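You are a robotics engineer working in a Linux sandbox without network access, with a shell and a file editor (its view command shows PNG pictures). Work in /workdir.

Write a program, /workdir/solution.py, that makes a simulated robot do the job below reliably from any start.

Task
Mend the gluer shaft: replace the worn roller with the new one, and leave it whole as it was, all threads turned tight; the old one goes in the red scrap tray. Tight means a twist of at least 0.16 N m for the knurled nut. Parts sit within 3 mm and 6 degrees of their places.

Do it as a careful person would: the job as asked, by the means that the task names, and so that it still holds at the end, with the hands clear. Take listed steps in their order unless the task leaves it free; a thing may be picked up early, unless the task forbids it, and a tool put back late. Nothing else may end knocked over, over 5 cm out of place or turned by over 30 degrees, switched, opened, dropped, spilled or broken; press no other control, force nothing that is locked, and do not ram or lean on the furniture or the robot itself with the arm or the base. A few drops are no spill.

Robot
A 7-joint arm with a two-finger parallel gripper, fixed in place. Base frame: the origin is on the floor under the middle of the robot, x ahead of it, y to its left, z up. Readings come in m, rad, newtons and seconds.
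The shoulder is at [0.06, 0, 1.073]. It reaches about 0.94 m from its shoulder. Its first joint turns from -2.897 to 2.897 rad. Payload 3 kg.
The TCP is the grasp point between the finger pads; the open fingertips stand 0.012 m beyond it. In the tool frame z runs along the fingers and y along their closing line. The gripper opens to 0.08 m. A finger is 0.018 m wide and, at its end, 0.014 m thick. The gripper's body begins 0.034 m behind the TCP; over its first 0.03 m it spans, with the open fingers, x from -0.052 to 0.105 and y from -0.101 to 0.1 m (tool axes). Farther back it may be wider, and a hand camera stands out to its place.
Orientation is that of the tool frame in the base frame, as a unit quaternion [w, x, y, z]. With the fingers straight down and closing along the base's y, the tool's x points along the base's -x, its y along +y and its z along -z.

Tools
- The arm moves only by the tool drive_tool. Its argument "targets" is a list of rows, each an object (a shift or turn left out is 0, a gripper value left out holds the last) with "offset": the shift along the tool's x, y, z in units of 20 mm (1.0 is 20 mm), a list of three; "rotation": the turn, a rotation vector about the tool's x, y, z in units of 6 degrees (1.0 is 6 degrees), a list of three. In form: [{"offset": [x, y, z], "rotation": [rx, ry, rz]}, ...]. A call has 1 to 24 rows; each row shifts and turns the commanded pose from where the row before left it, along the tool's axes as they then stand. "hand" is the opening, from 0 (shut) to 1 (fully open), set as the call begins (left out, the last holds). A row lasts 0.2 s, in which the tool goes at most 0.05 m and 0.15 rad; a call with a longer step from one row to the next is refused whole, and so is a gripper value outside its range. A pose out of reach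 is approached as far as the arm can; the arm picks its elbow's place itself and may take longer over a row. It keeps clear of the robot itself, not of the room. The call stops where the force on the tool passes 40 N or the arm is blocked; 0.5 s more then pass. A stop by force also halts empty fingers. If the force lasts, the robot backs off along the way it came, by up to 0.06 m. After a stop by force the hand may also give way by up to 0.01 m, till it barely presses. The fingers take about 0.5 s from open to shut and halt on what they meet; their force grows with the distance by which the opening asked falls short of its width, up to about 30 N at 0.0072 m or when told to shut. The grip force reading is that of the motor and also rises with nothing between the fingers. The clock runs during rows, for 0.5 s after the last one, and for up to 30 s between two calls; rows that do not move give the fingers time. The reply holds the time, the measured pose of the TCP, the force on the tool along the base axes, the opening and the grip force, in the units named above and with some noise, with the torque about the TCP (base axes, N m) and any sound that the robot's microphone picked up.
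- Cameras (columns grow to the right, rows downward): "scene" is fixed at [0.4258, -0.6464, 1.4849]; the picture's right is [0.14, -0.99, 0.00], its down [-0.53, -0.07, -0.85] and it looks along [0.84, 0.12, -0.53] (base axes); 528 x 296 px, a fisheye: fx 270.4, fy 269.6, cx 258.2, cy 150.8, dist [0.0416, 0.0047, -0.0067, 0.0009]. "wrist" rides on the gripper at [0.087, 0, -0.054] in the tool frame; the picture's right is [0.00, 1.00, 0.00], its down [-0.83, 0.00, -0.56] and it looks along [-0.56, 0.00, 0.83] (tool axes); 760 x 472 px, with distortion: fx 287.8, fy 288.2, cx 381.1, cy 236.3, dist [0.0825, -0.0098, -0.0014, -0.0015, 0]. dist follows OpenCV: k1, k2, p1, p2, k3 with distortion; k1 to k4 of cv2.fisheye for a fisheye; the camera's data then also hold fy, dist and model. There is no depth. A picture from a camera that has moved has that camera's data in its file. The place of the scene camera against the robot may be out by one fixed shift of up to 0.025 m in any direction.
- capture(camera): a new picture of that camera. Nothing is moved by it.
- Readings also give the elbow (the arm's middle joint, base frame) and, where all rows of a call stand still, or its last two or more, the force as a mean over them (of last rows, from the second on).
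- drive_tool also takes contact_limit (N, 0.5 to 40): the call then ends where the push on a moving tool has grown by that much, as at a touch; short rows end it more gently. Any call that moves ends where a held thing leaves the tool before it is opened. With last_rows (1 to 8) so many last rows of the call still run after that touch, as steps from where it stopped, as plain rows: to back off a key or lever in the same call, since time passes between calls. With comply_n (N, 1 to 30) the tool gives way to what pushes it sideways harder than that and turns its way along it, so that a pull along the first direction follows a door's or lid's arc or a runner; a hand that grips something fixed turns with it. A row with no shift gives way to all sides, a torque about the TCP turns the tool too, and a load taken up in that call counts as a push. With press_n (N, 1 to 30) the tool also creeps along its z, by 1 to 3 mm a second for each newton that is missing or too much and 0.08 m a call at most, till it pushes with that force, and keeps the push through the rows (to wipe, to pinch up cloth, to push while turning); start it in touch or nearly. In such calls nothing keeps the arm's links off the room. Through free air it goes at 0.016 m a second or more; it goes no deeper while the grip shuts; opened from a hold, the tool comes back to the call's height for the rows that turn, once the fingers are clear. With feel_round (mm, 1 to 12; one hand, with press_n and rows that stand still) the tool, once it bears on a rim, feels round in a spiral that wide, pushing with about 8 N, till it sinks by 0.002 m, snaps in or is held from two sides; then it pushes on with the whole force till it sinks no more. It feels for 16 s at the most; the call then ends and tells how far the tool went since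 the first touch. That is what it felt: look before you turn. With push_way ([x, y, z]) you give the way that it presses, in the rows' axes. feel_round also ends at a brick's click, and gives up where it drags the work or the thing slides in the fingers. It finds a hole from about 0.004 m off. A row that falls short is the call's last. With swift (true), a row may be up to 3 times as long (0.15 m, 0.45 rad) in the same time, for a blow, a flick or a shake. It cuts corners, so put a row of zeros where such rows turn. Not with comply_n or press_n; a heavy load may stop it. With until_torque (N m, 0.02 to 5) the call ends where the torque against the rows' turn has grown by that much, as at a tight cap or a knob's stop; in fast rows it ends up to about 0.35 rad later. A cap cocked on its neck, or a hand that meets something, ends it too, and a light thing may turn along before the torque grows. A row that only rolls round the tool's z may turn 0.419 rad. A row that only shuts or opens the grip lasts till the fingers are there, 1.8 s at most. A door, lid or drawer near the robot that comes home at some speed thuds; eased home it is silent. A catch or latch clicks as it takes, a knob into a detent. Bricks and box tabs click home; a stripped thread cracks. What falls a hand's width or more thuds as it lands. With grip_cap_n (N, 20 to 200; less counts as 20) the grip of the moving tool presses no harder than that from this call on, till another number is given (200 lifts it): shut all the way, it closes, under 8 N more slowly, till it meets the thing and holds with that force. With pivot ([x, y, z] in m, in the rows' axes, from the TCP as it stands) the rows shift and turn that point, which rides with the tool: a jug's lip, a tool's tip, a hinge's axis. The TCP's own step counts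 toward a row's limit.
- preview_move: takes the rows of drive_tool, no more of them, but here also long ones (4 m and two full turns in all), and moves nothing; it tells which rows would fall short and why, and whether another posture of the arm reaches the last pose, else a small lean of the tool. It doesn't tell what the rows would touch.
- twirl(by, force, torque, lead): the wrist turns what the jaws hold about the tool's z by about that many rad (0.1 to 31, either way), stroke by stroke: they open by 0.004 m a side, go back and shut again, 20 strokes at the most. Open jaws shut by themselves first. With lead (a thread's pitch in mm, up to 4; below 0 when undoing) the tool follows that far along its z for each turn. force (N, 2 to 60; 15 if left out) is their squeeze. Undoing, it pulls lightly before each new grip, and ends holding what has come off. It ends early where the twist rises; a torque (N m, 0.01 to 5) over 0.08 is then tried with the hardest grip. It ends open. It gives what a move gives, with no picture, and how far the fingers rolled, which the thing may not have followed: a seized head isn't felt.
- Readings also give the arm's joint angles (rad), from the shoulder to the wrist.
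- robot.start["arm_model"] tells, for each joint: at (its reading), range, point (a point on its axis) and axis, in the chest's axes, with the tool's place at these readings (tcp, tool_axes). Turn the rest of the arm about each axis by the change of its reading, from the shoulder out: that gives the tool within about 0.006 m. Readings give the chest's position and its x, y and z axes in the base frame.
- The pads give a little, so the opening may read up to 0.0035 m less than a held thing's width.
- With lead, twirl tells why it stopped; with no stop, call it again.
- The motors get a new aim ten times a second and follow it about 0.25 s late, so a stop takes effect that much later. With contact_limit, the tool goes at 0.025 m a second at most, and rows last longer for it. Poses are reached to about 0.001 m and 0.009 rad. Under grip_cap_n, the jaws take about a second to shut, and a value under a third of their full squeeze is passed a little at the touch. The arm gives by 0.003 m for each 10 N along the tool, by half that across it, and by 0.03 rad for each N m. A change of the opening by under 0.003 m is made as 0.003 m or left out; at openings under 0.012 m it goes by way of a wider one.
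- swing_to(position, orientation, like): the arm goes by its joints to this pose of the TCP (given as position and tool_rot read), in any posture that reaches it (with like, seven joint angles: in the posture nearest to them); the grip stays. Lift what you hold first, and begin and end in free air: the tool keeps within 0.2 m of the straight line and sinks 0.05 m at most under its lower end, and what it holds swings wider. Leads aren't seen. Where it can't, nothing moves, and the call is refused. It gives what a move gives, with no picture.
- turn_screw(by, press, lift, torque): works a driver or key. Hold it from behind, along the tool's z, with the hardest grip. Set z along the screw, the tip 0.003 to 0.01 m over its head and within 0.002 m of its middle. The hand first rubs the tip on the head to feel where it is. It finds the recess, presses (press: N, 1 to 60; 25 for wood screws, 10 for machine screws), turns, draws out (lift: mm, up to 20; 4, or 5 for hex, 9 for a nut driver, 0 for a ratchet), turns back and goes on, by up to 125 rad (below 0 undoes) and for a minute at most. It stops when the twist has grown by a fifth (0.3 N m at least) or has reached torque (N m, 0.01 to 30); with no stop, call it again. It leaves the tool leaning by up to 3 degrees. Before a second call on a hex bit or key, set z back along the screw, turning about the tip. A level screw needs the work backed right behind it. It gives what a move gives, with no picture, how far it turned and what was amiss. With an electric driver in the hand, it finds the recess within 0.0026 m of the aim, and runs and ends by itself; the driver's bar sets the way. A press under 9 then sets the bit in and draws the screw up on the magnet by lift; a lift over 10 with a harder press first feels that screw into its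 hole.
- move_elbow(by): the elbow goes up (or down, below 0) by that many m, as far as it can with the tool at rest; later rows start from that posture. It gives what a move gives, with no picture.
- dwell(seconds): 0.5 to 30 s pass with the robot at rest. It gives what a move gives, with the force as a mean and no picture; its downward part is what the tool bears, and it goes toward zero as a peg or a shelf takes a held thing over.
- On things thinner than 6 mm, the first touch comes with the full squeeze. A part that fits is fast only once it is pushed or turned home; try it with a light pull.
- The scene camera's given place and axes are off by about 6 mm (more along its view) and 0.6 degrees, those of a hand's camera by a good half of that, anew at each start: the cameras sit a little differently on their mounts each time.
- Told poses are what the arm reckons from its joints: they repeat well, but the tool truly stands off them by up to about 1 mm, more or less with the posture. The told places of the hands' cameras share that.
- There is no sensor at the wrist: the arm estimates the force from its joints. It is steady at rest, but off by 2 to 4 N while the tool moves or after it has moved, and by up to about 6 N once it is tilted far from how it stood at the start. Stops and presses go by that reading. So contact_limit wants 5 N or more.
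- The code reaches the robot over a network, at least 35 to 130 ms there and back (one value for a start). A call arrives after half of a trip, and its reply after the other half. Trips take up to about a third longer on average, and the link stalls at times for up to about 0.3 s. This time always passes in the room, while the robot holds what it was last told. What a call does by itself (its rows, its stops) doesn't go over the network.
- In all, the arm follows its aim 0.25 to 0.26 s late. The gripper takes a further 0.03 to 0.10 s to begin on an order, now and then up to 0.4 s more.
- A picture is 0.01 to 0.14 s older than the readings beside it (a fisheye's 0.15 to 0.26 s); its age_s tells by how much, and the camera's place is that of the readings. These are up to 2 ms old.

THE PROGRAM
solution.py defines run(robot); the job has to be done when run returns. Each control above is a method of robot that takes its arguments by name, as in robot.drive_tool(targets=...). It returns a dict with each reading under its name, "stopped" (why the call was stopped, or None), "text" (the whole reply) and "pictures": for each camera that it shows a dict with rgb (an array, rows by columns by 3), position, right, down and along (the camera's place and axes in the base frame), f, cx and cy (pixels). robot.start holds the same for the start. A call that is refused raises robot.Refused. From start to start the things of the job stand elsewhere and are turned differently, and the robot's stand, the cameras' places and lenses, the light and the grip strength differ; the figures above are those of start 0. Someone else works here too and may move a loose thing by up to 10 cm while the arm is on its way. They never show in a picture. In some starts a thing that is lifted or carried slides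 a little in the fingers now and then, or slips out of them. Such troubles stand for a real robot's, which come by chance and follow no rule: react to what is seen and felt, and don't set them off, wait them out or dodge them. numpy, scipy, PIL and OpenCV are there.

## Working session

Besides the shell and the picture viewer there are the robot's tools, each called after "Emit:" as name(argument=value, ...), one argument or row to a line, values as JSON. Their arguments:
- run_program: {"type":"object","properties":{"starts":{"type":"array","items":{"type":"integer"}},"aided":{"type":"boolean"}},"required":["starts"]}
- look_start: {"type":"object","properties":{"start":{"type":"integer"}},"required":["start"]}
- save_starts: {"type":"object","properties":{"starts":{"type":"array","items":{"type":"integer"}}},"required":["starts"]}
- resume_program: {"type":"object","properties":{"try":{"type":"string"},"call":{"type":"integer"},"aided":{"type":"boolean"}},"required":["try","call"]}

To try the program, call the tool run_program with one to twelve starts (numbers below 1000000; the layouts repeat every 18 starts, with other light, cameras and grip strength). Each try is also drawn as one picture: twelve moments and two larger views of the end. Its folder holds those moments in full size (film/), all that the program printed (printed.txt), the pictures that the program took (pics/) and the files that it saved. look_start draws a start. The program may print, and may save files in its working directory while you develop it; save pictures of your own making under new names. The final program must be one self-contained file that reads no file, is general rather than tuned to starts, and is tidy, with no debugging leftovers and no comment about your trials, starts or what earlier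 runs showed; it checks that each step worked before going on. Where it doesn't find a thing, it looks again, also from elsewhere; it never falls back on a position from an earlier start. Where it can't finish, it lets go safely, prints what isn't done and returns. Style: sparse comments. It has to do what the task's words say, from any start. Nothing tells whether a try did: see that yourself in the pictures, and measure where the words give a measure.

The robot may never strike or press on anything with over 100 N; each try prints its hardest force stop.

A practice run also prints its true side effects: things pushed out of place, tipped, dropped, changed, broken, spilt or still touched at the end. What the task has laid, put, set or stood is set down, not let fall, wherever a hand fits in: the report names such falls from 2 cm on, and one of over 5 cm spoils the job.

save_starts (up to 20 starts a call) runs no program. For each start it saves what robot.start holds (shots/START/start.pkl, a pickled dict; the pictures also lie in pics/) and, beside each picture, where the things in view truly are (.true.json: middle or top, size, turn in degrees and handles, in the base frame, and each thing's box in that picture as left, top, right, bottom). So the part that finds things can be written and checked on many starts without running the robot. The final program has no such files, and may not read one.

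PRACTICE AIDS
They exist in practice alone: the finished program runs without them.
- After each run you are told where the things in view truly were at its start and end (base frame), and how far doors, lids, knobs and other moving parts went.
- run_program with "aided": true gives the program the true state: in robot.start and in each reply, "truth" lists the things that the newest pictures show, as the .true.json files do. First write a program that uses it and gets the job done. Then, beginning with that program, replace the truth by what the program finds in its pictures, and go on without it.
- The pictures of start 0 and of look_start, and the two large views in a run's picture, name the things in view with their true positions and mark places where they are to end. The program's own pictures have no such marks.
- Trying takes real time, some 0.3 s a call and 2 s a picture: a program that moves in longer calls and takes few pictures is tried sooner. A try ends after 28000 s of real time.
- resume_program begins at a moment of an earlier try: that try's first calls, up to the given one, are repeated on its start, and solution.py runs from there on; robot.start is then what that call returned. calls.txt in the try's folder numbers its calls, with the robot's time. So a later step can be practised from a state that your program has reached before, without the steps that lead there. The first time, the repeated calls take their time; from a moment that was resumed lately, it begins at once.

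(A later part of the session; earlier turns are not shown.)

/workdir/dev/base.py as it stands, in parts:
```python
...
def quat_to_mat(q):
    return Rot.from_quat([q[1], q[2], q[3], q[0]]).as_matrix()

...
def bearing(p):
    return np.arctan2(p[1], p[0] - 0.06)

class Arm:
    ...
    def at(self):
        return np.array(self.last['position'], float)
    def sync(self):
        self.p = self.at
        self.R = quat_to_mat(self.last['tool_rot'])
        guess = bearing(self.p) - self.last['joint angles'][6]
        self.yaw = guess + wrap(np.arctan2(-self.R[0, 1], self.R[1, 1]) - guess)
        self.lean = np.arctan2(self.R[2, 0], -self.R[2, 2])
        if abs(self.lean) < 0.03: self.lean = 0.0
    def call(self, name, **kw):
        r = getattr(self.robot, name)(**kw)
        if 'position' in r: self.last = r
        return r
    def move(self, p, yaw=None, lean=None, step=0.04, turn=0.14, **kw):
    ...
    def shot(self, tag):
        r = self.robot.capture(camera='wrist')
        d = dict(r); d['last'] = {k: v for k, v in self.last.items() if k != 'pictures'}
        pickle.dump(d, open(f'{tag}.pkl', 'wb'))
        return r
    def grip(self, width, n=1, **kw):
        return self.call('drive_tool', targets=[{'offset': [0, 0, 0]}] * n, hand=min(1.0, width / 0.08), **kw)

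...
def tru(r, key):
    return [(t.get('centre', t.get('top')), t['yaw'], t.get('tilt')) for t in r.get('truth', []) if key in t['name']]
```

Emit:
resume_program(
  try="008_start2",
  call=155,
  aided=true,
)

```text
start 2: the program ran to its end; ended at 247 s after 40 calls; force stops 0; side effects: shaft orange is still touched; picture: runs/010_start2/film.png
truly, at the start (base frame, m): shaft collar middle [0.675, 0.05, 0.776], turned -90.0 degrees; belt roller middle [0.675, 0.05, 0.793], turned -90.0 degrees; short spacer sleeve middle [0.675, 0.05, 0.811], turned -90.0 degrees; new roller middle [0.601, -0.075, 0.751], turned -86.0 degrees; long spacer sleeve middle [0.675, 0.05, 0.853], turned -90.0 degrees; knurled nut middle [0.675, 0.05, 0.874], turned -90.0 degrees; worn roller middle [0.675, 0.05, 0.829], turned -90.0 degrees; red scrap tray top [0.76, -0.13, 0.744], turned -90.0 degrees; scrap tray middle [0.76, -0.13, 0.752], turned -90.0 degrees
truly, at the end (base frame, m): shaft collar middle [0.675, 0.05, 0.776], turned -90.0 degrees; belt roller middle [0.675, 0.05, 0.793], turned -90.0 degrees; short spacer sleeve middle [0.675, 0.05, 0.811], turned -90.0 degrees; new roller middle [0.674, 0.05, 0.902], turned -142.0 degrees; long spacer sleeve middle [0.57, 0.22, 0.753], turned -90.0 degrees; worn roller middle [0.662, 0.248, 0.751], turned -90.0 degrees; red scrap tray top [0.76, -0.13, 0.744], turned -90.0 degrees; scrap tray middle [0.76, -0.13, 0.752], turned -90.0 degrees; leaflet middle [0.994, 0.044, 0.873], turned -80.0 degrees
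1] | torque: [-0.05, -0.1, 0.16] | grip_width: 0.0553 | grip_force: 28.5
    t=197.7 p=[0.6757, 0.0495, 0.8594] F=[-1.8, -0.7, -1.0] T=[-0.05, -0.1, 0.16]  [([0.675, 0.05, 0.849], -150.0, 1)]
1 (0.002, 0) 0 [0.6773, 0.0495, 0.8888]
    : [0.6756, 0.0493, 0.8667] | tool_rot: [0.0, 0.034, 0.999, -0.001] | ft_force: [-1.8, -0.3, -0.8] | mean force: [-3.36, -0.6, 3.14] | torque: [0.04, 0.02, 0.03] | grip_width: 0.0553 | grip_force: 28.1
    t=203.7 p=[0.6756, 0.0493, 0.8667] F=[-1.8, -0.3, -0.8] T=[0.04, 0.02, 0.03]  [([0.675, 0.05, 0.856], -150.0, 1)]
1 (0, 0.002) 0 [0.6743, 0.0521, 0.8893]
    on: [0.6756, 0.0499, 0.8769] | tool_rot: [0.001, 0.04, 0.999, -0.01] | ft_force: [0.2, -5.2, 0.6] | mean force: [-1.43, -3.36, 5.83] | torque: [0.08, 0.0, 0.13] | grip_width: 0.0553 | grip_force: 28.1
    t=209.5 p=[0.6756, 0.0499, 0.8769] F=[0.2, -5.2, 0.6] T=[0.08, 0.0, 0.13]  [([0.675, 0.05, 0.867], -151.0, 1)]
1 (0, 0) 3 [0.6745, 0.0498, 0.8889]
    ion: [0.6751, 0.0494, 0.8624] | tool_rot: [0.005, 0.015, 1.0, 0.004] | ft_force: [2.1, -1.4, 2.1] | mean force: [1.18, -0.26, 0.91] | torque: [0.07, -0.2, -0.1] | grip_width: 0.0553 | grip_force: 27.7
    t=215.0 p=[0.6751, 0.0494, 0.8624] F=[2.1, -1.4, 2.1] T=[0.07, -0.2, -0.1]  [([0.675, 0.05, 0.852], -148.0, 1)]
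1 (0, 0) 7 [0.6751, 0.0499, 0.8875]
    [0.676, 0.0498, 0.8832] | tool_rot: [-0.007, -0.025, 1.0, -0.008] | ft_force: [-3.5, -3.4, 11.2] | mean force: [-2.98, -1.58, 9.32] | torque: [0.09, 0.0, -0.02] | grip_width: 0.0553 | grip_force: 27.9
    t=220.7 p=[0.676, 0.0498, 0.8832] F=[-3.5, -3.4, 11.2] T=[0.09, 0.0, -0.02]  [([0.675, 0.05, 0.873], -143.0, 1)]
0 (0.001, 0) 0 [0.6759, 0.0497, 0.8831]
    t=225.2 p=[0.6763, 0.0498, 0.8827] F=[-1.2, -3.2, 0.6] T=[0.07, 0.06, -0.01]  the force on the tool  [([0.676, 0.05, 0.872], -150.0, 2)]
0 (0.002, 0) 0 [0.6775, 0.0503, 0.8892]
    t=230.0 p=[0.6767, 0.0492, 0.8739] F=[-1.6, -1.2, -0.8] T=[-0.08, -0.2, -0.03]  the force on the tool  [([0.675, 0.05, 0.864], -150.0, 4)]
0 (0, 0.002) 0 [0.675, 0.0521, 0.8893]
    t=235.2 p=[0.6758, 0.0494, 0.8582] F=[0.1, -4.7, 3.9] T=[-0.2, -0.1, -0.04]  [([0.675, 0.05, 0.848], -150.0, 1)]
0 (0, 0) 3 [0.6745, 0.0503, 0.8882]
    t=240.6 p=[0.676, 0.0493, 0.8798] F=[0.5, -1.6, -1.0] T=[-0.06, -0.08, 0.03]  the force on the tool  [([0.675, 0.05, 0.87], -147.0, 1)]
0 (0, 0) 7 [0.6755, 0.05, 0.8897]
    t=245.5 p=[0.6766, 0.0493, 0.8823] F=[-1.9, -0.5, 0.8] T=[0.1, -0.07, 0.08]  the force on the tool  [([0.676, 0.05, 0.873], -142.0, 2)]
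```

```bash
cd /workdir; cat runs/010_start2/printed.txt | cut -c1-250
```

```text
1 (0.001, 0) 0 [0.6755, 0.0505, 0.8887]
    6757, 0.0495, 0.8594] | tool_rot: [-0.004, 0.034, 0.999, -0.001] | ft_force: [-1.8, -0.7, -1.0] | mean force: [-1.77, -2.22, 0.21] | torque: [-0.05, -0.1, 0.16] | grip_width: 0.0553 | grip_force: 28.5
    t=197.7 p=[0.6757, 0.0495, 0.8594] F=[-1.8, -0.7, -1.0] T=[-0.05, -0.1, 0.16]  [([0.675, 0.05, 0.849], -150.0, 1)]
1 (0.002, 0) 0 [0.6773, 0.0495, 0.8888]
    : [0.6756, 0.0493, 0.8667] | tool_rot: [0.0, 0.034, 0.999, -0.001] | ft_force: [-1.8, -0.3, -0.8] | mean force: [-3.36, -0.6, 3.14] | torque: [0.04, 0.02, 0.03] | grip_width: 0.0553 | grip_force: 28.1
    t=203.7 p=[0.6756, 0.0493, 0.8667] F=[-1.8, -0.3, -0.8] T=[0.04, 0.02, 0.03]  [([0.675, 0.05, 0.856], -150.0, 1)]
1 (0, 0.002) 0 [0.6743, 0.0521, 0.8893]
    on: [0.6756, 0.0499, 0.8769] | tool_rot: [0.001, 0.04, 0.999, -0.01] | ft_force: [0.2, -5.2, 0.6] | mean force: [-1.43, -3.36, 5.83] | torque: [0.08, 0.0, 0.13] | grip_width: 0.0553 | grip_force: 28.1
    t=209.5 p=[0.6756, 0.0499, 0.8769] F=[0.2, -5.2, 0.6] T=[0.08, 0.0, 0.13]  [([0.675, 0.05, 0.867], -151.0, 1)]
1 (0, 0) 3 [0.6745, 0.0498, 0.8889]
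    ion: [0.6751, 0.0494, 0.8624] | tool_rot: [0.005, 0.015, 1.0, 0.004] | ft_force: [2.1, -1.4, 2.1] | mean force: [1.18, -0.26, 0.91] | torque: [0.07, -0.2, -0.1] | grip_width: 0.0553 | grip_force: 27.7
    t=215.0 p=[0.6751, 0.0494, 0.8624] F=[2.1, -1.4, 2.1] T=[0.07, -0.2, -0.1]  [([0.675, 0.05, 0.852], -148.0, 1)]
1 (0, 0) 7 [0.6751, 0.0499, 0.8875]
    [0.676, 0.0498, 0.8832] | tool_rot: [-0.007, -0.025, 1.0, -0.008] | ft_force: [-3.5, -3.4, 11.2] | mean force: [-2.98, -1.58, 9.32] | torque: [0.09, 0.0, -0.02] | grip_width: 0.0553 | grip_force: 27.9
    t=220.7 p=[0.676, 0.0498, 0.8832] F=[-3.5, -3.4, 11.2] T=[0.09, 0.0, -0.02]  [([0.675, 0.05, 0.873], -143.0, 1)]
0 (0.001, 0) 0 [0.6759, 0.0497, 0.8831]
    t=225.2 p=[0.6763, 0.0498, 0.8827] F=[-1.2, -3.2, 0.6] T=[0.07, 0.06, -0.01]  the force on the tool  [([0.676, 0.05, 0.872], -150.0, 2)]
0 (0.002, 0) 0 [0.6775, 0.0503, 0.8892]
    t=230.0 p=[0.6767, 0.0492, 0.8739] F=[-1.6, -1.2, -0.8] T=[-0.08, -0.2, -0.03]  the force on the tool  [([0.675, 0.05, 0.864], -150.0, 4)]
0 (0, 0.002) 0 [0.675, 0.0521, 0.8893]
    t=235.2 p=[0.6758, 0.0494, 0.8582] F=[0.1, -4.7, 3.9] T=[-0.2, -0.1, -0.04]  [([0.675, 0.05, 0.848], -150.0, 1)]
0 (0, 0) 3 [0.6745, 0.0503, 0.8882]
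    t=240.6 p=[0.676, 0.0493, 0.8798] F=[0.5, -1.6, -1.0] T=[-0.06, -0.08, 0.03]  the force on the tool  [([0.675, 0.05, 0.87], -147.0, 1)]
0 (0, 0) 7 [0.6755, 0.05, 0.8897]
    t=245.5 p=[0.6766, 0.0493, 0.8823] F=[-1.9, -0.5, 0.8] T=[0.1, -0.07, 0.08]  the force on the tool  [([0.676, 0.05, 0.873], -142.0, 2)]
```

```bash
cd /workdir; cat dev/base.py > solution.py; cat >> solution.py <<'EOF'

def b3(r, key):
    return f"t={r['time']} p={r['position']} F={r['ft_force']} T={r['torque'][2]} {(r['stopped'] or '')[17:40]} {tru(r, key)}"
def run(robot):
    robot.start = robot.dwell(seconds=0.5) if 'position' not in robot.start else robot.start
    a = Arm(robot)
    s = np.array([0.675, 0.05, 0.0]); Z = np.array([0, 0, 1.0])
    y0 = np.radians(-4); still = [{'offset': [0, 0, 0]}]
    a.move(s + 0.889 * Z, y0, step=0.01)
    r = a.call('drive_tool', targets=still * 6, press_n=12, comply_n=3); a.sync(); print(b3(r, 'new'))
    r = a.move(a.at * [1, 1, 0] + 0.853 * Z, contact_limit=15); print(b3(r, 'new'))
    r = a.grip(0.08); print(b3(r, 'new'))
    r = a.move(s + 0.88 * Z); a.shot('new_on'); print(b3(r, 'new'))
    pn = np.array([0.55, 0.1197, 0]); ps = np.array([0.57, 0.22, 0])
    a.move(s + 0.93 * Z); a.move(ps + 0.93 * Z); a.move(ps + 0.758 * Z); r = a.grip(0); print(b3(r, 'long'))
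    a.move(ps + 0.93 * Z); a.move(s + 0.93 * Z); a.move(s + 0.89 * Z)
    r = a.move(s + 0.853 * Z, contact_limit=8); print(b3(r, 'long'))
    r = a.grip(0.08); print(b3(r, 'long'))
    a.move(s + 0.93 * Z); a.move(pn + 0.93 * Z); a.move(pn + 0.754 * Z); r = a.grip(0); print(b3(r, 'nut'))
    a.move(pn + 0.93 * Z); a.move(s + 0.93 * Z, bearing(s) + 3.3, turn=0.3 if 0 else 0.14); a.move(s + 0.905 * Z)
    r = a.move(s + 0.88 * Z, contact_limit=8); print(b3(r, 'nut')); a.shot('nut_on')
    for k in range(6):
        rows = [{'rotation': [0, 0, 0.4 / np.radians(6)]}] * 13
        r = a.call('drive_tool', targets=rows, press_n=6, until_torque=0.15); a.sync(); print(b3(r, 'nut'), r['joint angles'][6])
        if r['stopped']: print(r['text'])
        r = a.grip(0.05)
        r = a.move([*s[:2], a.at[2]], bearing(s) + 3.3, turn=0.4); print('  ', b3(r, 'nut'))
        r = a.grip(0.0)
EOF
```

```text
(no output)
```

Emit:
resume_program(
  try="008_start2",
  call=155,
  aided=true,
)

```text
start 2: the program ran to its end; ended at 270 s after 49 calls; force stops 0; side effects: shaft nut is still touched; picture: runs/011_start2/film.png
truly, at the start (base frame, m): shaft collar middle [0.675, 0.05, 0.776], turned -90.0 degrees; belt roller middle [0.675, 0.05, 0.793], turned -90.0 degrees; short spacer sleeve middle [0.675, 0.05, 0.811], turned -90.0 degrees; new roller middle [0.601, -0.075, 0.751], turned -86.0 degrees; long spacer sleeve middle [0.675, 0.05, 0.853], turned -90.0 degrees; knurled nut middle [0.675, 0.05, 0.874], turned -90.0 degrees; worn roller middle [0.675, 0.05, 0.829], turned -90.0 degrees; red scrap tray top [0.76, -0.13, 0.744], turned -90.0 degrees; scrap tray middle [0.76, -0.13, 0.752], turned -90.0 degrees
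truly, at the end (base frame, m): shaft collar middle [0.675, 0.05, 0.776], turned -90.0 degrees; belt roller middle [0.675, 0.05, 0.793], turned -90.0 degrees; short spacer sleeve middle [0.675, 0.05, 0.811], turned -90.0 degrees; new roller middle [0.675, 0.05, 0.829], turned -150.0 degrees; long spacer sleeve middle [0.676, 0.05, 0.853], turned -89.0 degrees; knurled nut middle [0.675, 0.05, 0.881], turned 122.0 degrees; worn roller middle [0.662, 0.248, 0.751], turned -90.0 degrees; red scrap tray top [0.76, -0.13, 0.744], turned -90.0 degrees; scrap tray middle [0.76, -0.13, 0.752], turned -90.0 degrees; leaflet middle [0.994, 0.044, 0.873], turned -80.0 degrees
2]
ft_force: [-1.8, -0.6, -0.9]
torque: [-0.05, -0.04, 0.01]
grip_width: 0.0389
grip_force: 28.1
joint angles: [-0.642, 0.595, 0.78, 1.936, -0.569, 0.838, -2.555]
elbow: [0.2749, -0.0889, 1.3019]
joints allow a turn about the tool's z of: [5.585, -1.222]
chest position: [-0.0, -0.0, 1.073]
chest axes: [[1.0, 0.0, 0.0], [0.0, 1.0, 0.0], [0.0, 0.0, 1.0]]
stopped in row 2: the torque grew by the amount asked; the commanded pose is now the measured one
   t=237.4 p=[0.6752, 0.0502, 0.891] F=[-1.3, -0.5, -1.2] T=0.05  [([0.675, 0.05, 0.884], 63.0, 0)]
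t=243.7 p=[0.6751, 0.0496, 0.8899] F=[-3.7, -0.1, 7.3] T=-0.02  [([0.675, 0.05, 0.882], 125.0, 0)] 1.861
   t=248.4 p=[0.6748, 0.0505, 0.8863] F=[-1.4, 0.0, -1.6] T=-0.08  [([0.675, 0.05, 0.882], 125.0, 0)]
t=251.2 p=[0.6747, 0.0493, 0.886] F=[-1.8, -1.4, -0.3] T=0.05  the torque grew by the [([0.675, 0.05, 0.882], 98.0, 0)] -2.515
time: 251.2
position: [0.6747, 0.0493, 0.886]
tool_rot: [-0.001, 0.994, -0.113, 0.0]
ft_force: [-1.8, -1.4, -0.3]
torque: [0.23, -0.12, 0.05]
grip_width: 0.0392
grip_force: 28.1
joint angles: [-0.572, 0.567, 0.696, 1.943, -0.494, 0.808, -2.515]
elbow: [0.2759, -0.0769, 1.305]
joints allow a turn about the tool's z of: [5.411, -1.396]
chest position: [-0.0, -0.0, 1.073]
chest axes: [[1.0, 0.0, 0.0], [0.0, 1.0, 0.0], [0.0, 0.0, 1.0]]
stopped in row 2: the torque grew by the amount asked; the commanded pose is now the measured one
   t=253.1 p=[0.6758, 0.0499, 0.8855] F=[-2.4, -1.1, -0.1] T=0.14  [([0.675, 0.05, 0.882], 98.0, 0)]
t=259.4 p=[0.6754, 0.0503, 0.8845] F=[-4.4, -2.9, 5.7] T=0.01  [([0.675, 0.05, 0.881], 160.0, 0)] 1.831
   t=264.0 p=[0.6752, 0.0507, 0.8818] F=[-2.1, -1.9, -1.7] T=-0.17  [([0.675, 0.05, 0.881], 160.0, 0)]
t=267.1 p=[0.6755, 0.0493, 0.8813] F=[-2.2, -1.1, -0.9] T=0.2  the torque grew by the [([0.675, 0.05, 0.881], 122.0, 0)] -2.363
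time: 267.1
position: [0.6755, 0.0493, 0.8813]
tool_rot: [-0.001, 0.979, -0.204, 0.001]
ft_force: [-2.2, -1.1, -0.9]
torque: [0.18, 0.01, 0.2]
grip_width: 0.0399
grip_force: 27.9
joint angles: [-0.503, 0.55, 0.618, 1.946, -0.443, 0.782, -2.363]
elbow: [0.278, -0.0651, 1.307]
joints allow a turn about the tool's z of: [5.236, -1.571]
chest position: [-0.0, -0.0, 1.073]
chest axes: [[1.0, 0.0, 0.0], [0.0, 1.0, 0.0001], [0.0, -0.0001, 1.0]]
stopped in row 2: the torque grew by the amount asked; the commanded pose is now the measured one
   t=268.9 p=[0.6752, 0.0497, 0.8811] F=[-2.3, -1.0, -0.4] T=-0.05  [([0.675, 0.05, 0.881], 122.0, 0)]
```

```bash
cd /workdir; cat runs/011_start2/printed.txt | cut -c1-250; tail -2 runs/011_start2/calls.txt
```

```text
t=196.5 p=[0.6753, 0.0495, 0.8678] F=[1.1, -2.0, 1.1] T=-0.01  [([0.675, 0.05, 0.857], -150.0, 1)]
t=197.7 p=[0.675, 0.0494, 0.8533] F=[1.5, -0.4, -1.5] T=0.19  [([0.675, 0.05, 0.843], -150.0, 1)]
t=198.7 p=[0.6742, 0.0506, 0.8522] F=[-1.1, -0.4, -0.2] T=0.16  [([0.675, 0.05, 0.829], -150.0, 0)]
t=199.4 p=[0.6741, 0.0505, 0.8792] F=[-1.7, -0.6, -1.2] T=-0.03  [([0.675, 0.05, 0.829], -150.0, 0)]
t=204.8 p=[0.5685, 0.2207, 0.7578] F=[-2.4, -0.9, -2.0] T=-0.09  []
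t=212.7 p=[0.6734, 0.0501, 0.8576] F=[-2.2, -1.0, 0.7] T=-0.1  the force on the tool  []
t=214.1 p=[0.674, 0.0503, 0.8575] F=[-0.9, 0.8, -0.9] T=-0.11  []
t=219.7 p=[0.5505, 0.1196, 0.7539] F=[-1.0, -0.1, 0.7] T=0.01  []
t=229.7 p=[0.676, 0.0499, 0.8911] F=[-1.6, -1.3, -1.0] T=-0.05  the force on the tool  []
t=231.4 p=[0.6755, 0.0488, 0.8909] F=[-2.1, 0.9, 0.6] T=0.07  the torque grew by the [([0.675, 0.05, 0.884], 84.0, 0)] -1.866
time: 231.4
position: [0.6755, 0.0488, 0.8909]
tool_rot: [-0.001, 0.901, -0.434, 0.0]
ft_force: [-2.1, 0.9, 0.6]
torque: [0.07, -0.05, 0.07]
grip_width: 0.0385
grip_force: 27.1
joint angles: [-0.546, 0.546, 0.668, 1.943, -0.461, 0.808, -1.866]
elbow: [0.2739, -0.07, 1.309]
joints allow a turn about the tool's z of: [4.887, -2.094]
chest position: [-0.0, -0.0001, 1.073]
chest axes: [[1.0, 0.0001, 0.0], [-0.0001, 1.0, 0.0002], [0.0, -0.0002, 1.0]]
stopped in row 4: the torque grew by the amount asked; the commanded pose is now the measured one
   t=233.6 p=[0.6752, 0.0497, 0.8911] F=[-1.3, 0.1, -0.6] T=-0.11  [([0.675, 0.05, 0.884], 84.0, 0)]
t=235.7 p=[0.6754, 0.0495, 0.8909] F=[-1.8, -0.6, -0.9] T=0.01  the torque grew by the [([0.675, 0.05, 0.884], 63.0, 0)] -2.555
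time: 235.7
position: [0.6754, 0.0495, 0.8909]
tool_rot: [0.003, 0.998, -0.071, 0.002]
ft_force: [-1.8, -0.6, -0.9]
torque: [-0.05, -0.04, 0.01]
grip_width: 0.0389
grip_force: 28.1
joint angles: [-0.642, 0.595, 0.78, 1.936, -0.569, 0.838, -2.555]
elbow: [0.2749, -0.0889, 1.3019]
joints allow a turn about the tool's z of: [5.585, -1.222]
chest position: [-0.0, -0.0, 1.073]
chest axes: [[1.0, 0.0, 0.0], [0.0, 1.0, 0.0], [0.0, 0.0, 1.0]]
stopped in row 2: the torque grew by the amount asked; the commanded pose is now the measured one
   t=237.4 p=[0.6752, 0.0502, 0.891] F=[-1.3, -0.5, -1.2] T=0.05  [([0.675, 0.05, 0.884], 63.0, 0)]
t=243.7 p=[0.6751, 0.0496, 0.8899] F=[-3.7, -0.1, 7.3] T=-0.02  [([0.675, 0.05, 0.882], 125.0, 0)] 1.861
   t=248.4 p=[0.6748, 0.0505, 0.8863] F=[-1.4, 0.0, -1.6] T=-0.08  [([0.675, 0.05, 0.882], 125.0, 0)]
t=251.2 p=[0.6747, 0.0493, 0.886] F=[-1.8, -1.4, -0.3] T=0.05  the torque grew by the [([0.675, 0.05, 0.882], 98.0, 0)] -2.515
time: 251.2
position: [0.6747, 0.0493, 0.886]
tool_rot: [-0.001, 0.994, -0.113, 0.0]
ft_force: [-1.8, -1.4, -0.3]
torque: [0.23, -0.12, 0.05]
grip_width: 0.0392
grip_force: 28.1
joint angles: [-0.572, 0.567, 0.696, 1.943, -0.494, 0.808, -2.515]
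elbow: [0.2759, -0.0769, 1.305]
joints allow a turn about the tool's z of: [5.411, -1.396]
chest position: [-0.0, -0.0, 1.073]
chest axes: [[1.0, 0.0, 0.0], [0.0, 1.0, 0.0], [0.0, 0.0, 1.0]]
stopped in row 2: the torque grew by the amount asked; the commanded pose is now the measured one
   t=253.1 p=[0.6758, 0.0499, 0.8855] F=[-2.4, -1.1, -0.1] T=0.14  [([0.675, 0.05, 0.882], 98.0, 0)]
t=259.4 p=[0.6754, 0.0503, 0.8845] F=[-4.4, -2.9, 5.7] T=0.01  [([0.675, 0.05, 0.881], 160.0, 0)] 1.831
   t=264.0 p=[0.6752, 0.0507, 0.8818] F=[-2.1, -1.9, -1.7] T=-0.17  [([0.675, 0.05, 0.881], 160.0, 0)]
t=267.1 p=[0.6755, 0.0493, 0.8813] F=[-2.2, -1.1, -0.9] T=0.2  the torque grew by the [([0.675, 0.05, 0.881], 122.0, 0)] -2.363
time: 267.1
position: [0.6755, 0.0493, 0.8813]
tool_rot: [-0.001, 0.979, -0.204, 0.001]
ft_force: [-2.2, -1.1, -0.9]
torque: [0.18, 0.01, 0.2]
grip_width: 0.0399
grip_force: 27.9
joint angles: [-0.503, 0.55, 0.618, 1.946, -0.443, 0.782, -2.363]
elbow: [0.278, -0.0651, 1.307]
joints allow a turn about the tool's z of: [5.236, -1.571]
chest position: [-0.0, -0.0, 1.073]
chest axes: [[1.0, 0.0, 0.0], [0.0, 1.0, 0.0001], [0.0, -0.0001, 1.0]]
stopped in row 2: the torque grew by the amount asked; the commanded pose is now the measured one
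   t=268.9 p=[0.6752, 0.0497, 0.8811] F=[-2.3, -1.0, -0.4] T=-0.05  [([0.675, 0.05, 0.881], 122.0, 0)]
203 268.9 s drive_tool
204 270.3 s drive_tool
```

```bash
cd /workdir; cat dev/base.py > solution.py; cat >> solution.py <<'EOF'

def b3(r, key):
    return f"t={r['time']} p={r['position']} F={r['ft_force']} T={r['torque'][2]} {(r['stopped'] or '')[17:40]} {tru(r, key)}"
def run(robot):
    a = Arm(robot)
    s = np.array([0.675, 0.05, 0.0]); Z = np.array([0, 0, 1.0])
    a.grip(0.06)
    z = 0.8825
    hi = bearing(s) + 3.0
    for k in range(4):
        a.move(s + z * Z, hi, turn=0.4); a.grip(0)
        d = 4.8
        z -= d / 6.283 * 0.00175
        r = a.move(s + z * Z, hi - d, turn=0.4); print(b3(r, 'nut'))
        a.grip(0.05)
    a.move(s + z * Z, hi, turn=0.4); a.grip(0)
    n = 0
    for k in range(60):
        d = 0.3 if k < 7 else 0.07
        z -= d / 6.283 * 0.00175
        r = a.move(s + z * Z, a.yaw - d, turn=0.4)
        R = quat_to_mat(r['tool_rot'])
        ts = [r['torque'][2]] + [robot.dwell(seconds=0.5)['torque'][2] for _ in range(2)]
        print(round(np.degrees(a.yaw), 1), round(np.degrees(np.arctan2(-R[0, 1], R[1, 1])), 1), ts, r['ft_force'], tru(r, 'nut'), [l for l in r['text'].split('\n') if 'sound' in l or 'heard' in l])
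        if np.mean(ts) > 0.8: n += 1
        if n > 5: break
EOF
```

```text
(no output)
```

Emit:
resume_program(
  try="011_start2",
  call=204,
  aided=true,
)

```text
start 2: the program ran to its end; ended at 483 s after 199 calls; force stops 0; side effects: shaft nut is still touched; picture: runs/012_start2/film.png
truly, at the start (base frame, m): shaft collar middle [0.675, 0.05, 0.776], turned -90.0 degrees; belt roller middle [0.675, 0.05, 0.793], turned -90.0 degrees; short spacer sleeve middle [0.675, 0.05, 0.811], turned -90.0 degrees; new roller middle [0.601, -0.075, 0.751], turned -86.0 degrees; long spacer sleeve middle [0.675, 0.05, 0.853], turned -90.0 degrees; knurled nut middle [0.675, 0.05, 0.874], turned -90.0 degrees; worn roller middle [0.675, 0.05, 0.829], turned -90.0 degrees; red scrap tray top [0.76, -0.13, 0.744], turned -90.0 degrees; scrap tray middle [0.76, -0.13, 0.752], turned -90.0 degrees
truly, at the end (base frame, m): shaft collar middle [0.675, 0.05, 0.776], turned -90.0 degrees; belt roller middle [0.675, 0.05, 0.793], turned -90.0 degrees; short spacer sleeve middle [0.675, 0.05, 0.811], turned -90.0 degrees; new roller middle [0.675, 0.05, 0.829], turned -150.0 degrees; long spacer sleeve middle [0.676, 0.05, 0.853], turned -89.0 degrees; knurled nut middle [0.675, 0.05, 0.874], turned 148.0 degrees; worn roller middle [0.662, 0.248, 0.751], turned -90.0 degrees; red scrap tray top [0.76, -0.13, 0.744], turned -90.0 degrees; scrap tray middle [0.76, -0.13, 0.752], turned -90.0 degrees; leaflet middle [0.994, 0.044, 0.873], turned -80.0 degrees
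0.1, 0.09] [-1.2, -3.9, -0.3] [] []
16.1 16.0 [-0.1, -0.11, -0.11] [-1.8, -2.6, -0.8] [] []
12.1 11.8 [0.09, 0.09, 0.09] [-1.2, -4.9, 1.2] [] []
8.1 8.1 [0.18, 0.17, 0.17] [-1.5, -3.5, -0.7] [] []
4.1 4.0 [0.02, 0.01, 0.01] [-1.9, -3.4, 1.0] [] []
0.1 -0.1 [0.07, 0.06, 0.06] [-1.4, -4.8, -0.5] [] []
-3.9 -4.1 [0.12, 0.12, 0.11] [-1.5, -3.9, 0.7] [] []
-8.0 -8.1 [0.08, 0.08, 0.08] [-1.2, -4.8, 0.4] [] []
-12.0 -12.1 [-0.03, -0.02, -0.02] [-1.2, -3.4, 0.1] [] []
-16.0 -16.0 [-0.1, -0.11, -0.12] [-2.6, -2.4, 0.3] [] []
-20.0 -20.1 [0.01, -0.01, -0.02] [-1.5, -3.4, 0.5] [] []
-24.0 -23.8 [0.01, 0.01, -0.01] [-0.8, -3.1, 0.2] [] []
-28.0 -28.1 [0.2, 0.2, 0.2] [0.0, -4.7, 0.8] [] []
-32.0 -32.2 [0.09, 0.09, 0.08] [0.0, -4.4, 0.1] [] []
-36.0 -36.0 [0.23, 0.22, 0.22] [-0.6, -4.0, -0.8] [] []
-40.0 -40.2 [0.09, 0.1, 0.09] [-1.3, -4.0, -0.1] [] []
-44.1 -44.2 [-0.08, -0.07, -0.08] [-0.7, -4.0, 0.1] [] []
-48.1 -48.4 [-0.01, -0.02, -0.02] [-0.9, -3.3, -0.2] [] []
-52.1 -52.3 [0.11, 0.1, 0.1] [-2.0, -3.8, -0.8] [] []
-56.1 -56.2 [0.07, 0.08, 0.07] [-0.9, -4.2, 0.4] [] []
-60.1 -60.4 [0.0, 0.01, 0.0] [-0.8, -3.4, 0.6] [] []
-64.1 -64.2 [-0.06, -0.06, -0.06] [0.0, -4.7, -0.5] [] []
-68.1 -68.2 [0.15, 0.16, 0.15] [-0.8, -3.8, -1.1] [] []
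-72.1 -72.3 [0.04, 0.04, 0.04] [-0.2, -4.3, -0.5] [] []
-76.1 -76.4 [0.13, 0.18, 0.18] [1.2, -5.0, -0.8] [] []
-80.1 -80.4 [-0.11, -0.11, -0.12] [0.2, -4.3, -0.5] [] []
-84.2 -84.5 [-0.05, -0.05, -0.05] [0.2, -3.9, -0.1] [] []
-88.2 -88.2 [0.02, 0.02, 0.02] [-2.0, -4.8, 0.1] [] []
-92.2 -92.3 [-0.06, -0.05, -0.05] [-1.1, -4.0, -0.8] [] []
-96.2 -96.2 [0.02, 0.02, 0.02] [-0.9, -3.6, -0.3] [] []
-100.2 -100.3 [0.04, 0.04, 0.05] [0.5, -4.4, -0.7] [] []
-104.2 -104.3 [0.01, 0.0, 0.0] [-0.2, -3.6, -1.6] [] []
-108.2 -108.1 [0.06, 0.05, 0.05] [0.1, -4.2, -0.3] [] []
-112.2 -112.4 [0.24, 0.23, 0.23] [-0.8, -4.2, 0.0] [] []
-116.2 -116.4 [0.1, 0.09, 0.09] [-0.5, -2.9, 0.2] [] []
-120.3 -119.9 [0.19, 0.19, 0.19] [-0.1, -4.0, 0.0] [] []
-124.3 -123.9 [0.16, 0.14, 0.13] [0.5, -5.1, -0.4] [] []
-128.3 -127.7 [0.28, 0.28, 0.28] [-0.4, -2.7, -0.1] [] []
-132.3 -131.8 [0.25, 0.23, 0.21] [-1.6, -2.9, -0.5] [] []
-136.3 -136.0 [0.28, 0.3, 0.27] [-0.9, -5.5, -0.3] [] []
-140.3 -139.3 [0.67, 0.59, 0.58] [0.3, -4.2, -1.3] [] []
-144.3 -143.6 [0.51, 0.49, 0.49] [3.2, -4.9, -0.4] [] []
-148.3 -147.8 [0.42, 0.48, 0.48] [-2.1, -5.3, 0.5] [] []
-152.3 -151.8 [0.29, 0.29, 0.29] [-0.7, -5.6, -0.2] [] []
-156.4 -156.2 [-0.19, -0.36, -0.35] [-4.3, -4.7, 0.2] [] []
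```

```bash
cd /workdir; cat runs/012_start2/printed.txt | cut -c1-200 | head -44
```

```text
t=276.5 p=[0.6748, 0.0494, 0.8817] F=[-2.1, -4.4, 1.8] T=-0.03  []
t=284.9 p=[0.6749, 0.0488, 0.8798] F=[-2.1, -3.2, -0.7] T=-0.15  []
t=293.0 p=[0.675, 0.0491, 0.8794] F=[-1.2, -4.1, -1.8] T=-0.03  []
t=301.5 p=[0.675, 0.0489, 0.8775] F=[-2.1, -2.5, -1.2] T=-0.07  []
159.3 159.0 [-0.03, -0.02, -0.02] [-1.6, -4.3, 0.1] [] []
142.2 142.1 [-0.1, -0.11, -0.12] [-1.4, -2.3, 0.1] [] []
125.0 125.0 [-0.03, -0.04, -0.03] [-1.9, -2.6, -0.7] [] []
107.8 107.6 [0.15, 0.11, 0.11] [-2.9, 0.3, -1.2] [] []
90.6 90.4 [-0.06, -0.05, -0.06] [-2.3, -1.5, 0.5] [] []
73.4 73.3 [0.0, -0.02, -0.02] [-1.5, -0.1, -0.3] [] []
56.2 55.9 [0.07, 0.03, 0.02] [-1.1, -0.6, 0.1] [] []
52.2 52.0 [0.05, 0.05, 0.05] [-2.1, -3.4, -0.3] [] []
48.2 48.2 [0.11, 0.11, 0.11] [-1.8, -2.2, -0.7] [] []
44.2 44.0 [-0.05, -0.05, -0.06] [-0.8, -4.6, 0.1] [] []
40.2 39.9 [0.07, 0.07, 0.06] [-1.8, -4.2, -0.8] [] []
36.2 36.1 [-0.06, -0.07, -0.07] [-1.1, -3.8, 0.1] [] []
32.1 32.0 [0.27, 0.26, 0.26] [-1.0, -5.3, -0.4] [] []
28.1 28.1 [0.21, 0.2, 0.21] [-1.7, -4.4, -1.1] [] []
24.1 23.9 [0.14, 0.13, 0.12] [-1.3, -4.6, -0.3] [] []
20.1 20.1 [0.1, 0.1, 0.09] [-1.2, -3.9, -0.3] [] []
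16.1 16.0 [-0.1, -0.11, -0.11] [-1.8, -2.6, -0.8] [] []
12.1 11.8 [0.09, 0.09, 0.09] [-1.2, -4.9, 1.2] [] []
8.1 8.1 [0.18, 0.17, 0.17] [-1.5, -3.5, -0.7] [] []
4.1 4.0 [0.02, 0.01, 0.01] [-1.9, -3.4, 1.0] [] []
0.1 -0.1 [0.07, 0.06, 0.06] [-1.4, -4.8, -0.5] [] []
-3.9 -4.1 [0.12, 0.12, 0.11] [-1.5, -3.9, 0.7] [] []
-8.0 -8.1 [0.08, 0.08, 0.08] [-1.2, -4.8, 0.4] [] []
-12.0 -12.1 [-0.03, -0.02, -0.02] [-1.2, -3.4, 0.1] [] []
-16.0 -16.0 [-0.1, -0.11, -0.12] [-2.6, -2.4, 0.3] [] []
-20.0 -20.1 [0.01, -0.01, -0.02] [-1.5, -3.4, 0.5] [] []
-24.0 -23.8 [0.01, 0.01, -0.01] [-0.8, -3.1, 0.2] [] []
-28.0 -28.1 [0.2, 0.2, 0.2] [0.0, -4.7, 0.8] [] []
-32.0 -32.2 [0.09, 0.09, 0.08] [0.0, -4.4, 0.1] [] []
-36.0 -36.0 [0.23, 0.22, 0.22] [-0.6, -4.0, -0.8] [] []
-40.0 -40.2 [0.09, 0.1, 0.09] [-1.3, -4.0, -0.1] [] []
-44.1 -44.2 [-0.08, -0.07, -0.08] [-0.7, -4.0, 0.1] [] []
-48.1 -48.4 [-0.01, -0.02, -0.02] [-0.9, -3.3, -0.2] [] []
-52.1 -52.3 [0.11, 0.1, 0.1] [-2.0, -3.8, -0.8] [] []
-56.1 -56.2 [0.07, 0.08, 0.07] [-0.9, -4.2, 0.4] [] []
-60.1 -60.4 [0.0, 0.01, 0.0] [-0.8, -3.4, 0.6] [] []
-64.1 -64.2 [-0.06, -0.06, -0.06] [0.0, -4.7, -0.5] [] []
-68.1 -68.2 [0.15, 0.16, 0.15] [-0.8, -3.8, -1.1] [] []
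-72.1 -72.3 [0.04, 0.04, 0.04] [-0.2, -4.3, -0.5] [] []
-76.1 -76.4 [0.13, 0.18, 0.18] [1.2, -5.0, -0.8] [] []
```

```bash
cd /workdir; cat > dev/aided.py <<'EOF'
import numpy as np, cv2, pickle
from scipy.spatial.transform import Rotation as Rot
Z = np.array([0, 0, 1.0]); FLAT = np.array([1.0, 1, 0])
def quat_to_mat(q):
    return Rot.from_quat([q[1], q[2], q[3], q[0]]).as_matrix()
def down(yaw, lean=0.0):
    c, s = np.cos(yaw), np.sin(yaw)
    return np.array([[-c, -s, 0], [-s, c, 0], [0, 0, -1.0]]) @ Rot.from_rotvec([0, lean, 0]).as_matrix()
def wrap(a, period=2 * np.pi):
    return (a + period / 2) % period - period / 2
def bearing(p):
    return np.arctan2(p[1], p[0] - 0.06)
def heading(a):
    return np.array([np.cos(a), np.sin(a), 0])
def at_z(p, z):
    return np.array([p[0], p[1], z])
class Lost(Exception): pass
class Arm:
    def __init__(self, robot):
        self.robot = robot; self.last = robot.start; self.n = 0; self.held = None; self.T = {}
        self.sync(); self.note(robot.start)
    @property
    def at(self):
        return np.array(self.last['position'], float)
    def note(self, r):
        for t in r.get('truth', []): self.T[t['name']] = t
    def sync(self):
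        self.p = self.at
        self.R = quat_to_mat(self.last['tool_rot'])
        q = self.last['joint angles']
        guess = getattr(self, 'yaw', None)
        guess = bearing(self.p) - q[6] if guess is None or abs(self.R[2, 0]) < 0.1 else guess
        self.yaw = guess + wrap(np.arctan2(-self.R[0, 1], self.R[1, 1]) - guess)
        self.lean = np.arctan2(self.R[2, 0], -self.R[2, 2])
        if abs(self.lean) < 0.06: self.lean = 0.0
    def call(self, name, **kw):
        r = getattr(self.robot, name)(**kw)
        if 'position' in r: self.last = r
        self.note(r)
        extra = [l for l in r['text'].split('\n') if ':' not in l[:22] and not l.startswith('joints allow') or 'sound' in l or 'out of reach' in l]
        h = ''
        if self.held and self.held in self.T:
            t = self.T[self.held]
            h = (np.round((quat_to_mat(r['tool_rot']).T @ (np.array(t['centre']) - self.at)) * 1000, 1).tolist(), t['yaw'], t['tilt'])
        print(f"  {r['time']} {name[:5]} p={r['position']} F={r['ft_force']} Tz={r['torque'][2]} w={r['grip_width']} g={r['grip_force']} q3={r['joint angles'][2]}", h, extra)
        return r
    def move(self, p, yaw=None, lean=None, step=0.04, turn=0.14, **kw):
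        lean = self.lean if lean is None else lean
        yaw = self.yaw if yaw is None else yaw
        p = np.array(p, float)
        n = int(max(1, np.ceil(np.linalg.norm(p - self.p) / step), np.ceil(np.hypot(yaw - self.yaw, lean - self.lean) / turn)))
        rows, R = [], self.R
        for i in range(1, n + 1):
            Rn = down(self.yaw + (yaw - self.yaw) * i / n, self.lean + (lean - self.lean) * i / n)
            rows.append({'offset': (R.T @ (p - self.p) / n / 0.02).tolist(),
                         'rotation': (Rot.from_matrix(R.T @ Rn).as_rotvec() / np.radians(6)).tolist()})
            R = Rn
        while rows:
            r = self.call('drive_tool', targets=rows[:24], **kw)
            rows = rows[24:]
            if r['stopped']:
                self.sync()
                if self.held and (r['grip_width'] < 0.02 or 'left' in r['stopped']): raise Lost
                return r
        self.p, self.R, self.yaw, self.lean = p, R, yaw, lean
        if 'comply_n' in kw or 'press_n' in kw: self.sync(); return r
        err = np.linalg.norm(self.at - p), np.linalg.norm(Rot.from_matrix(R.T @ quat_to_mat(r['tool_rot'])).as_rotvec())
        if err[0] > 0.01 or err[1] > 0.05:
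            print(r['text']); raise RuntimeError(err)
        return r
    def square(self, p=None, yaw=None):
        p = self.p if p is None else p; yaw = self.yaw if yaw is None else yaw
        q = list(self.last['joint angles']); b = bearing(p)
        like = [b, q[1], 0, q[3], 0, q[5], b - yaw]
        x, y, z, w = Rot.from_matrix(down(yaw)).as_quat()
        r = self.call('swing_to', position=list(map(float, p)), orientation=[w, x, y, z], like=list(map(float, like)))
        self.p, self.R, self.yaw, self.lean = np.array(p), down(yaw), yaw, 0.0
    def shot(self, tag):
        r = self.robot.capture(camera='wrist'); self.note(r)
        d = dict(r); d['last'] = {k: v for k, v in self.last.items() if k != 'pictures'}
        self.n += 1
        pickle.dump(d, open(f'{self.n:02d}_{tag}.pkl', 'wb'))
        print('SHOT', self.n, tag)
    def grip(self, width, **kw):
        return self.call('drive_tool', targets=[{'offset': [0, 0, 0]}], hand=min(1.0, width / 0.08), **kw)
    def pos(self, name):
        t = self.T[name]; return np.array(t.get('centre', t.get('top')))

NUT, SLV, WORN, NEW, TRAY = 'knurled nut', 'long spacer sleeve', 'worn roller', 'new roller', 'red scrap tray'
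SAFE = 0.93
def run(robot):
    a = Arm(robot)
    b = bearing(a.at)
    a.move([0.06, 0, 0] + 0.42 * heading(b) + 1.15 * Z, b); a.shot('survey0')
    s = a.pos(NUT) * FLAT; az = bearing(s)
    a.move(s - 0.12 * heading(az) + 1.12 * Z, az, 0.25); a.shot('survey1')
    a.move(s + 0.94 * Z, az, 0); a.square(); a.shot('cal')
    for dy in (3.1, 1.55, -1.55):
        a.move(a.p, az + dy, turn=0.4); a.shot('cal')
    a.move(s + 0.92 * Z, hand=0.0); a.move(s + 0.885 * Z, contact_limit=5); a.move(s + 0.91 * Z); a.grip(0.08)
    a.move(s + 0.877 * Z); a.shot('cal_low'); a.move(a.p, az + 1.55, turn=0.4); a.shot('cal_low')
    z = 0.877
    for k in range(8):
        a.move(s + z * Z, az - 1.7, turn=0.4); a.grip(0)
        z = min(z + 0.00175 * 5.0 / 6.283, 0.8875)
        a.move(s + z * Z, az + 3.3, turn=0.4); a.grip(0.052)
        if k in (1, 4, 7): a.shot('undo')
    hexa = np.radians(a.T[WORN]['yaw'])
    def spot(avoid):
        best = None
        for ang in np.radians(np.arange(0, 360, 10)):
            for d in (0.16, 0.19, 0.22, 0.26):
                q = s + d * heading(ang); r = np.hypot(q[0] - 0.06, q[1])
                if not 0.42 < r < 0.72 or (q - s) @ heading(hexa + np.pi / 2) > 0.04: continue
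                if min(np.linalg.norm((q - v)[:2]) - m for v, m in avoid) < 0: continue
                if best is None or d < best[0]: best = d, q
        return best[1]
    def avoid():
        return [(a.pos(TRAY), 0.16), (a.pos(NEW), 0.11)] + [(a.pos(n), 0.11) for n in (NUT, SLV, WORN) if a.pos(n)[2] < 0.8]
    def pick(name, rise):
        for k in range(4):
            q = a.pos(name)
            a.move(at_z(a.p, SAFE), hand=1.0)
            yaw = bearing(q)
            if np.linalg.norm((q - s)[:2]) < 0.15:
                yaw += np.clip(wrap(np.arctan2(*(s - q)[1::-1]) - yaw - 0.8) + 0.8, -1.9, 3.5)
            a.move(at_z(q, SAFE), yaw, 0); a.shot('find_' + name[:4])
            if np.linalg.norm(a.pos(name) - q) > 0.004: print('MOVED', name, q, a.pos(name)); continue
            a.move(at_z(q, 0.795)); a.shot('near_' + name[:4])
            if np.linalg.norm(a.pos(name) - q) > 0.004: print('MOVED late', name, q, a.pos(name)); continue
            if 10 < a.T[name]['tilt'] < 170: raise RuntimeError('tilted ' + str(a.T[name]))
            a.move(q + rise * Z, contact_limit=8); a.grip(0); a.held = name
            a.move(at_z(q, SAFE)); return
    def lay(name, q, z, tag, width=0.08):
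        a.move(at_z(q, SAFE)); a.shot('held_' + tag)
        a.move(at_z(q, z + 0.03)); a.shot('low_' + tag)
        a.move(at_z(q, z - 0.01), contact_limit=6); a.held = None; a.grip(width)
        a.move(at_z(q, 0.83)); a.shot('laid_' + tag); a.move(at_z(q, SAFE))
    def guard(name, first, again=None):
        for k in range(4):
            try:
                return (first if k == 0 else again or first)()
            except Lost:
                print('LOST', name); a.held = None
                a.call('dwell', seconds=1.0); a.shot('lost'); a.move(at_z(a.p, 0.98), a.yaw, 0, hand=1.0); a.shot('lost_hi'); print(a.T[name])
    def offset(name):
        return (a.pos(name) - a.at)
    def nut_off():
        a.move(s + 0.8895 * Z, az + 0.5, turn=0.4); a.grip(0); a.held = NUT
        a.move(s + SAFE * Z, step=0.015); lay(NUT, spot(avoid()), 0.753, 'nut')
    guard(NUT, nut_off, lambda: None)
    def slv_off():
        a.move(s + SAFE * Z, az, hand=1.0); a.shot('nonut'); a.move(s + 0.857 * Z, step=0.025); a.grip(0); a.held = SLV
        a.move(s + SAFE * Z, step=0.015); lay(SLV, spot(avoid()), 0.757, 'slv')
    guard(SLV, slv_off, lambda: None)
    def worn_off():
        a.move(s + SAFE * Z, az, hand=1.0); a.shot('noslv')
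        yaw = az + np.radians(135); q = s + 0.003 * heading(yaw)
        a.move(q + SAFE * Z, yaw, 0.73); a.move(q + 0.885 * Z); a.shot('lean')
        a.move(q + 0.834 * Z, contact_limit=8); a.grip(0); a.held = WORN
        a.move(q + 0.89 * Z, step=0.008, comply_n=4); a.move(q + SAFE * Z)
        w = spot(avoid() + [(s + 0.13 * -heading(yaw), 0.15)])
        lay(WORN, w, 0.756, 'worn')
        a.move(a.p, bearing(w), 0); a.square()
    guard(WORN, worn_off, lambda: None)
    def scrap():
        pick(WORN, 0.006)
        for k in range(3):
            q = a.pos(TRAY); yaw = bearing(q) + wrap(np.radians(a.T[TRAY]['yaw'] + 90) - bearing(q) - 0.3, np.pi) + 0.3
            a.move(at_z(q, SAFE), yaw); a.shot('tray')
            if np.linalg.norm(a.pos(TRAY) - q) < 0.004: break
            print('MOVED tray')
        lay(WORN, q, 0.761, 'scrap', 0.064)
    guard(WORN, scrap)
    def thread(name, foot, yaw, last):
        a.move(s + SAFE * Z, yaw); a.square(); a.shot('over_' + name[:4])
        o = offset(name); h = a.T[name]['size'][2] / 2
        a.move(s - o + (foot + h) * Z, step=0.015)
        a.call('drive_tool', targets=[{'offset': [0, 0, 0]}] * 5, press_n=10, comply_n=3); a.sync()
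        a.move(at_z(a.at, last), contact_limit=12); a.held = None; a.grip(0.08)
        a.move(s + 0.895 * Z); a.shot('on_' + name[:4]); print(a.T[name])
    def new_on():
        pick(NEW, 0.011)
        a.move(s + SAFE * Z, az); a.shot('inhand_new')
        thread(NEW, 0.868, az + wrap(hexa - np.radians(a.T[NEW]['yaw']), np.pi / 3), 0.853)
    guard(NEW, new_on)
    def slv_on():
        pick(SLV, 0.004); thread(SLV, 0.868, az, 0.853)
    guard(SLV, slv_on)
    def nut_on():
        pick(NUT, 0.0055)
        a.move(s + SAFE * Z, az); a.square(); a.shot('over_nut')
        a.move(s - offset(NUT) + 0.895 * Z, step=0.015)
        a.call('drive_tool', targets=[{'offset': [0, 0, 0]}] * 5, press_n=6, comply_n=3); a.sync()
        a.held = None; a.grip(0.052); a.shot('on_nut')
    guard(NUT, nut_on)
    z = 0.8865
    for k in range(7):
        a.move(s + z * Z, az + 3.3, turn=0.4); a.grip(0)
        z -= 0.00175 * 5.0 / 6.283
        a.move(s + (z - (0.001 if k == 0 else 0)) * Z, az - 1.7, turn=0.4); a.grip(0.052)
        if k in (0, 3, 6): a.shot('do')
        print(a.T[NUT])
    a.move(s + z * Z, az + 3.3, turn=0.4); a.grip(0)
    a.move(a.p, a.yaw - 1.8, turn=0.4); ts = []
    for k in range(30):
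        r = a.move(a.p - 0.00003 * Z, a.yaw - 0.1); ts.append(r['torque'][2]); print('     ', a.T[NUT]['yaw'])
        if len(ts) > 2 and np.mean(ts[-3:]) > 0.33: break
    a.grip(0.08); a.shot('tight'); a.move(s + 0.94 * Z, az); a.shot('end')
EOF
cp dev/aided.py solution.py
```

```text
(no output)
```

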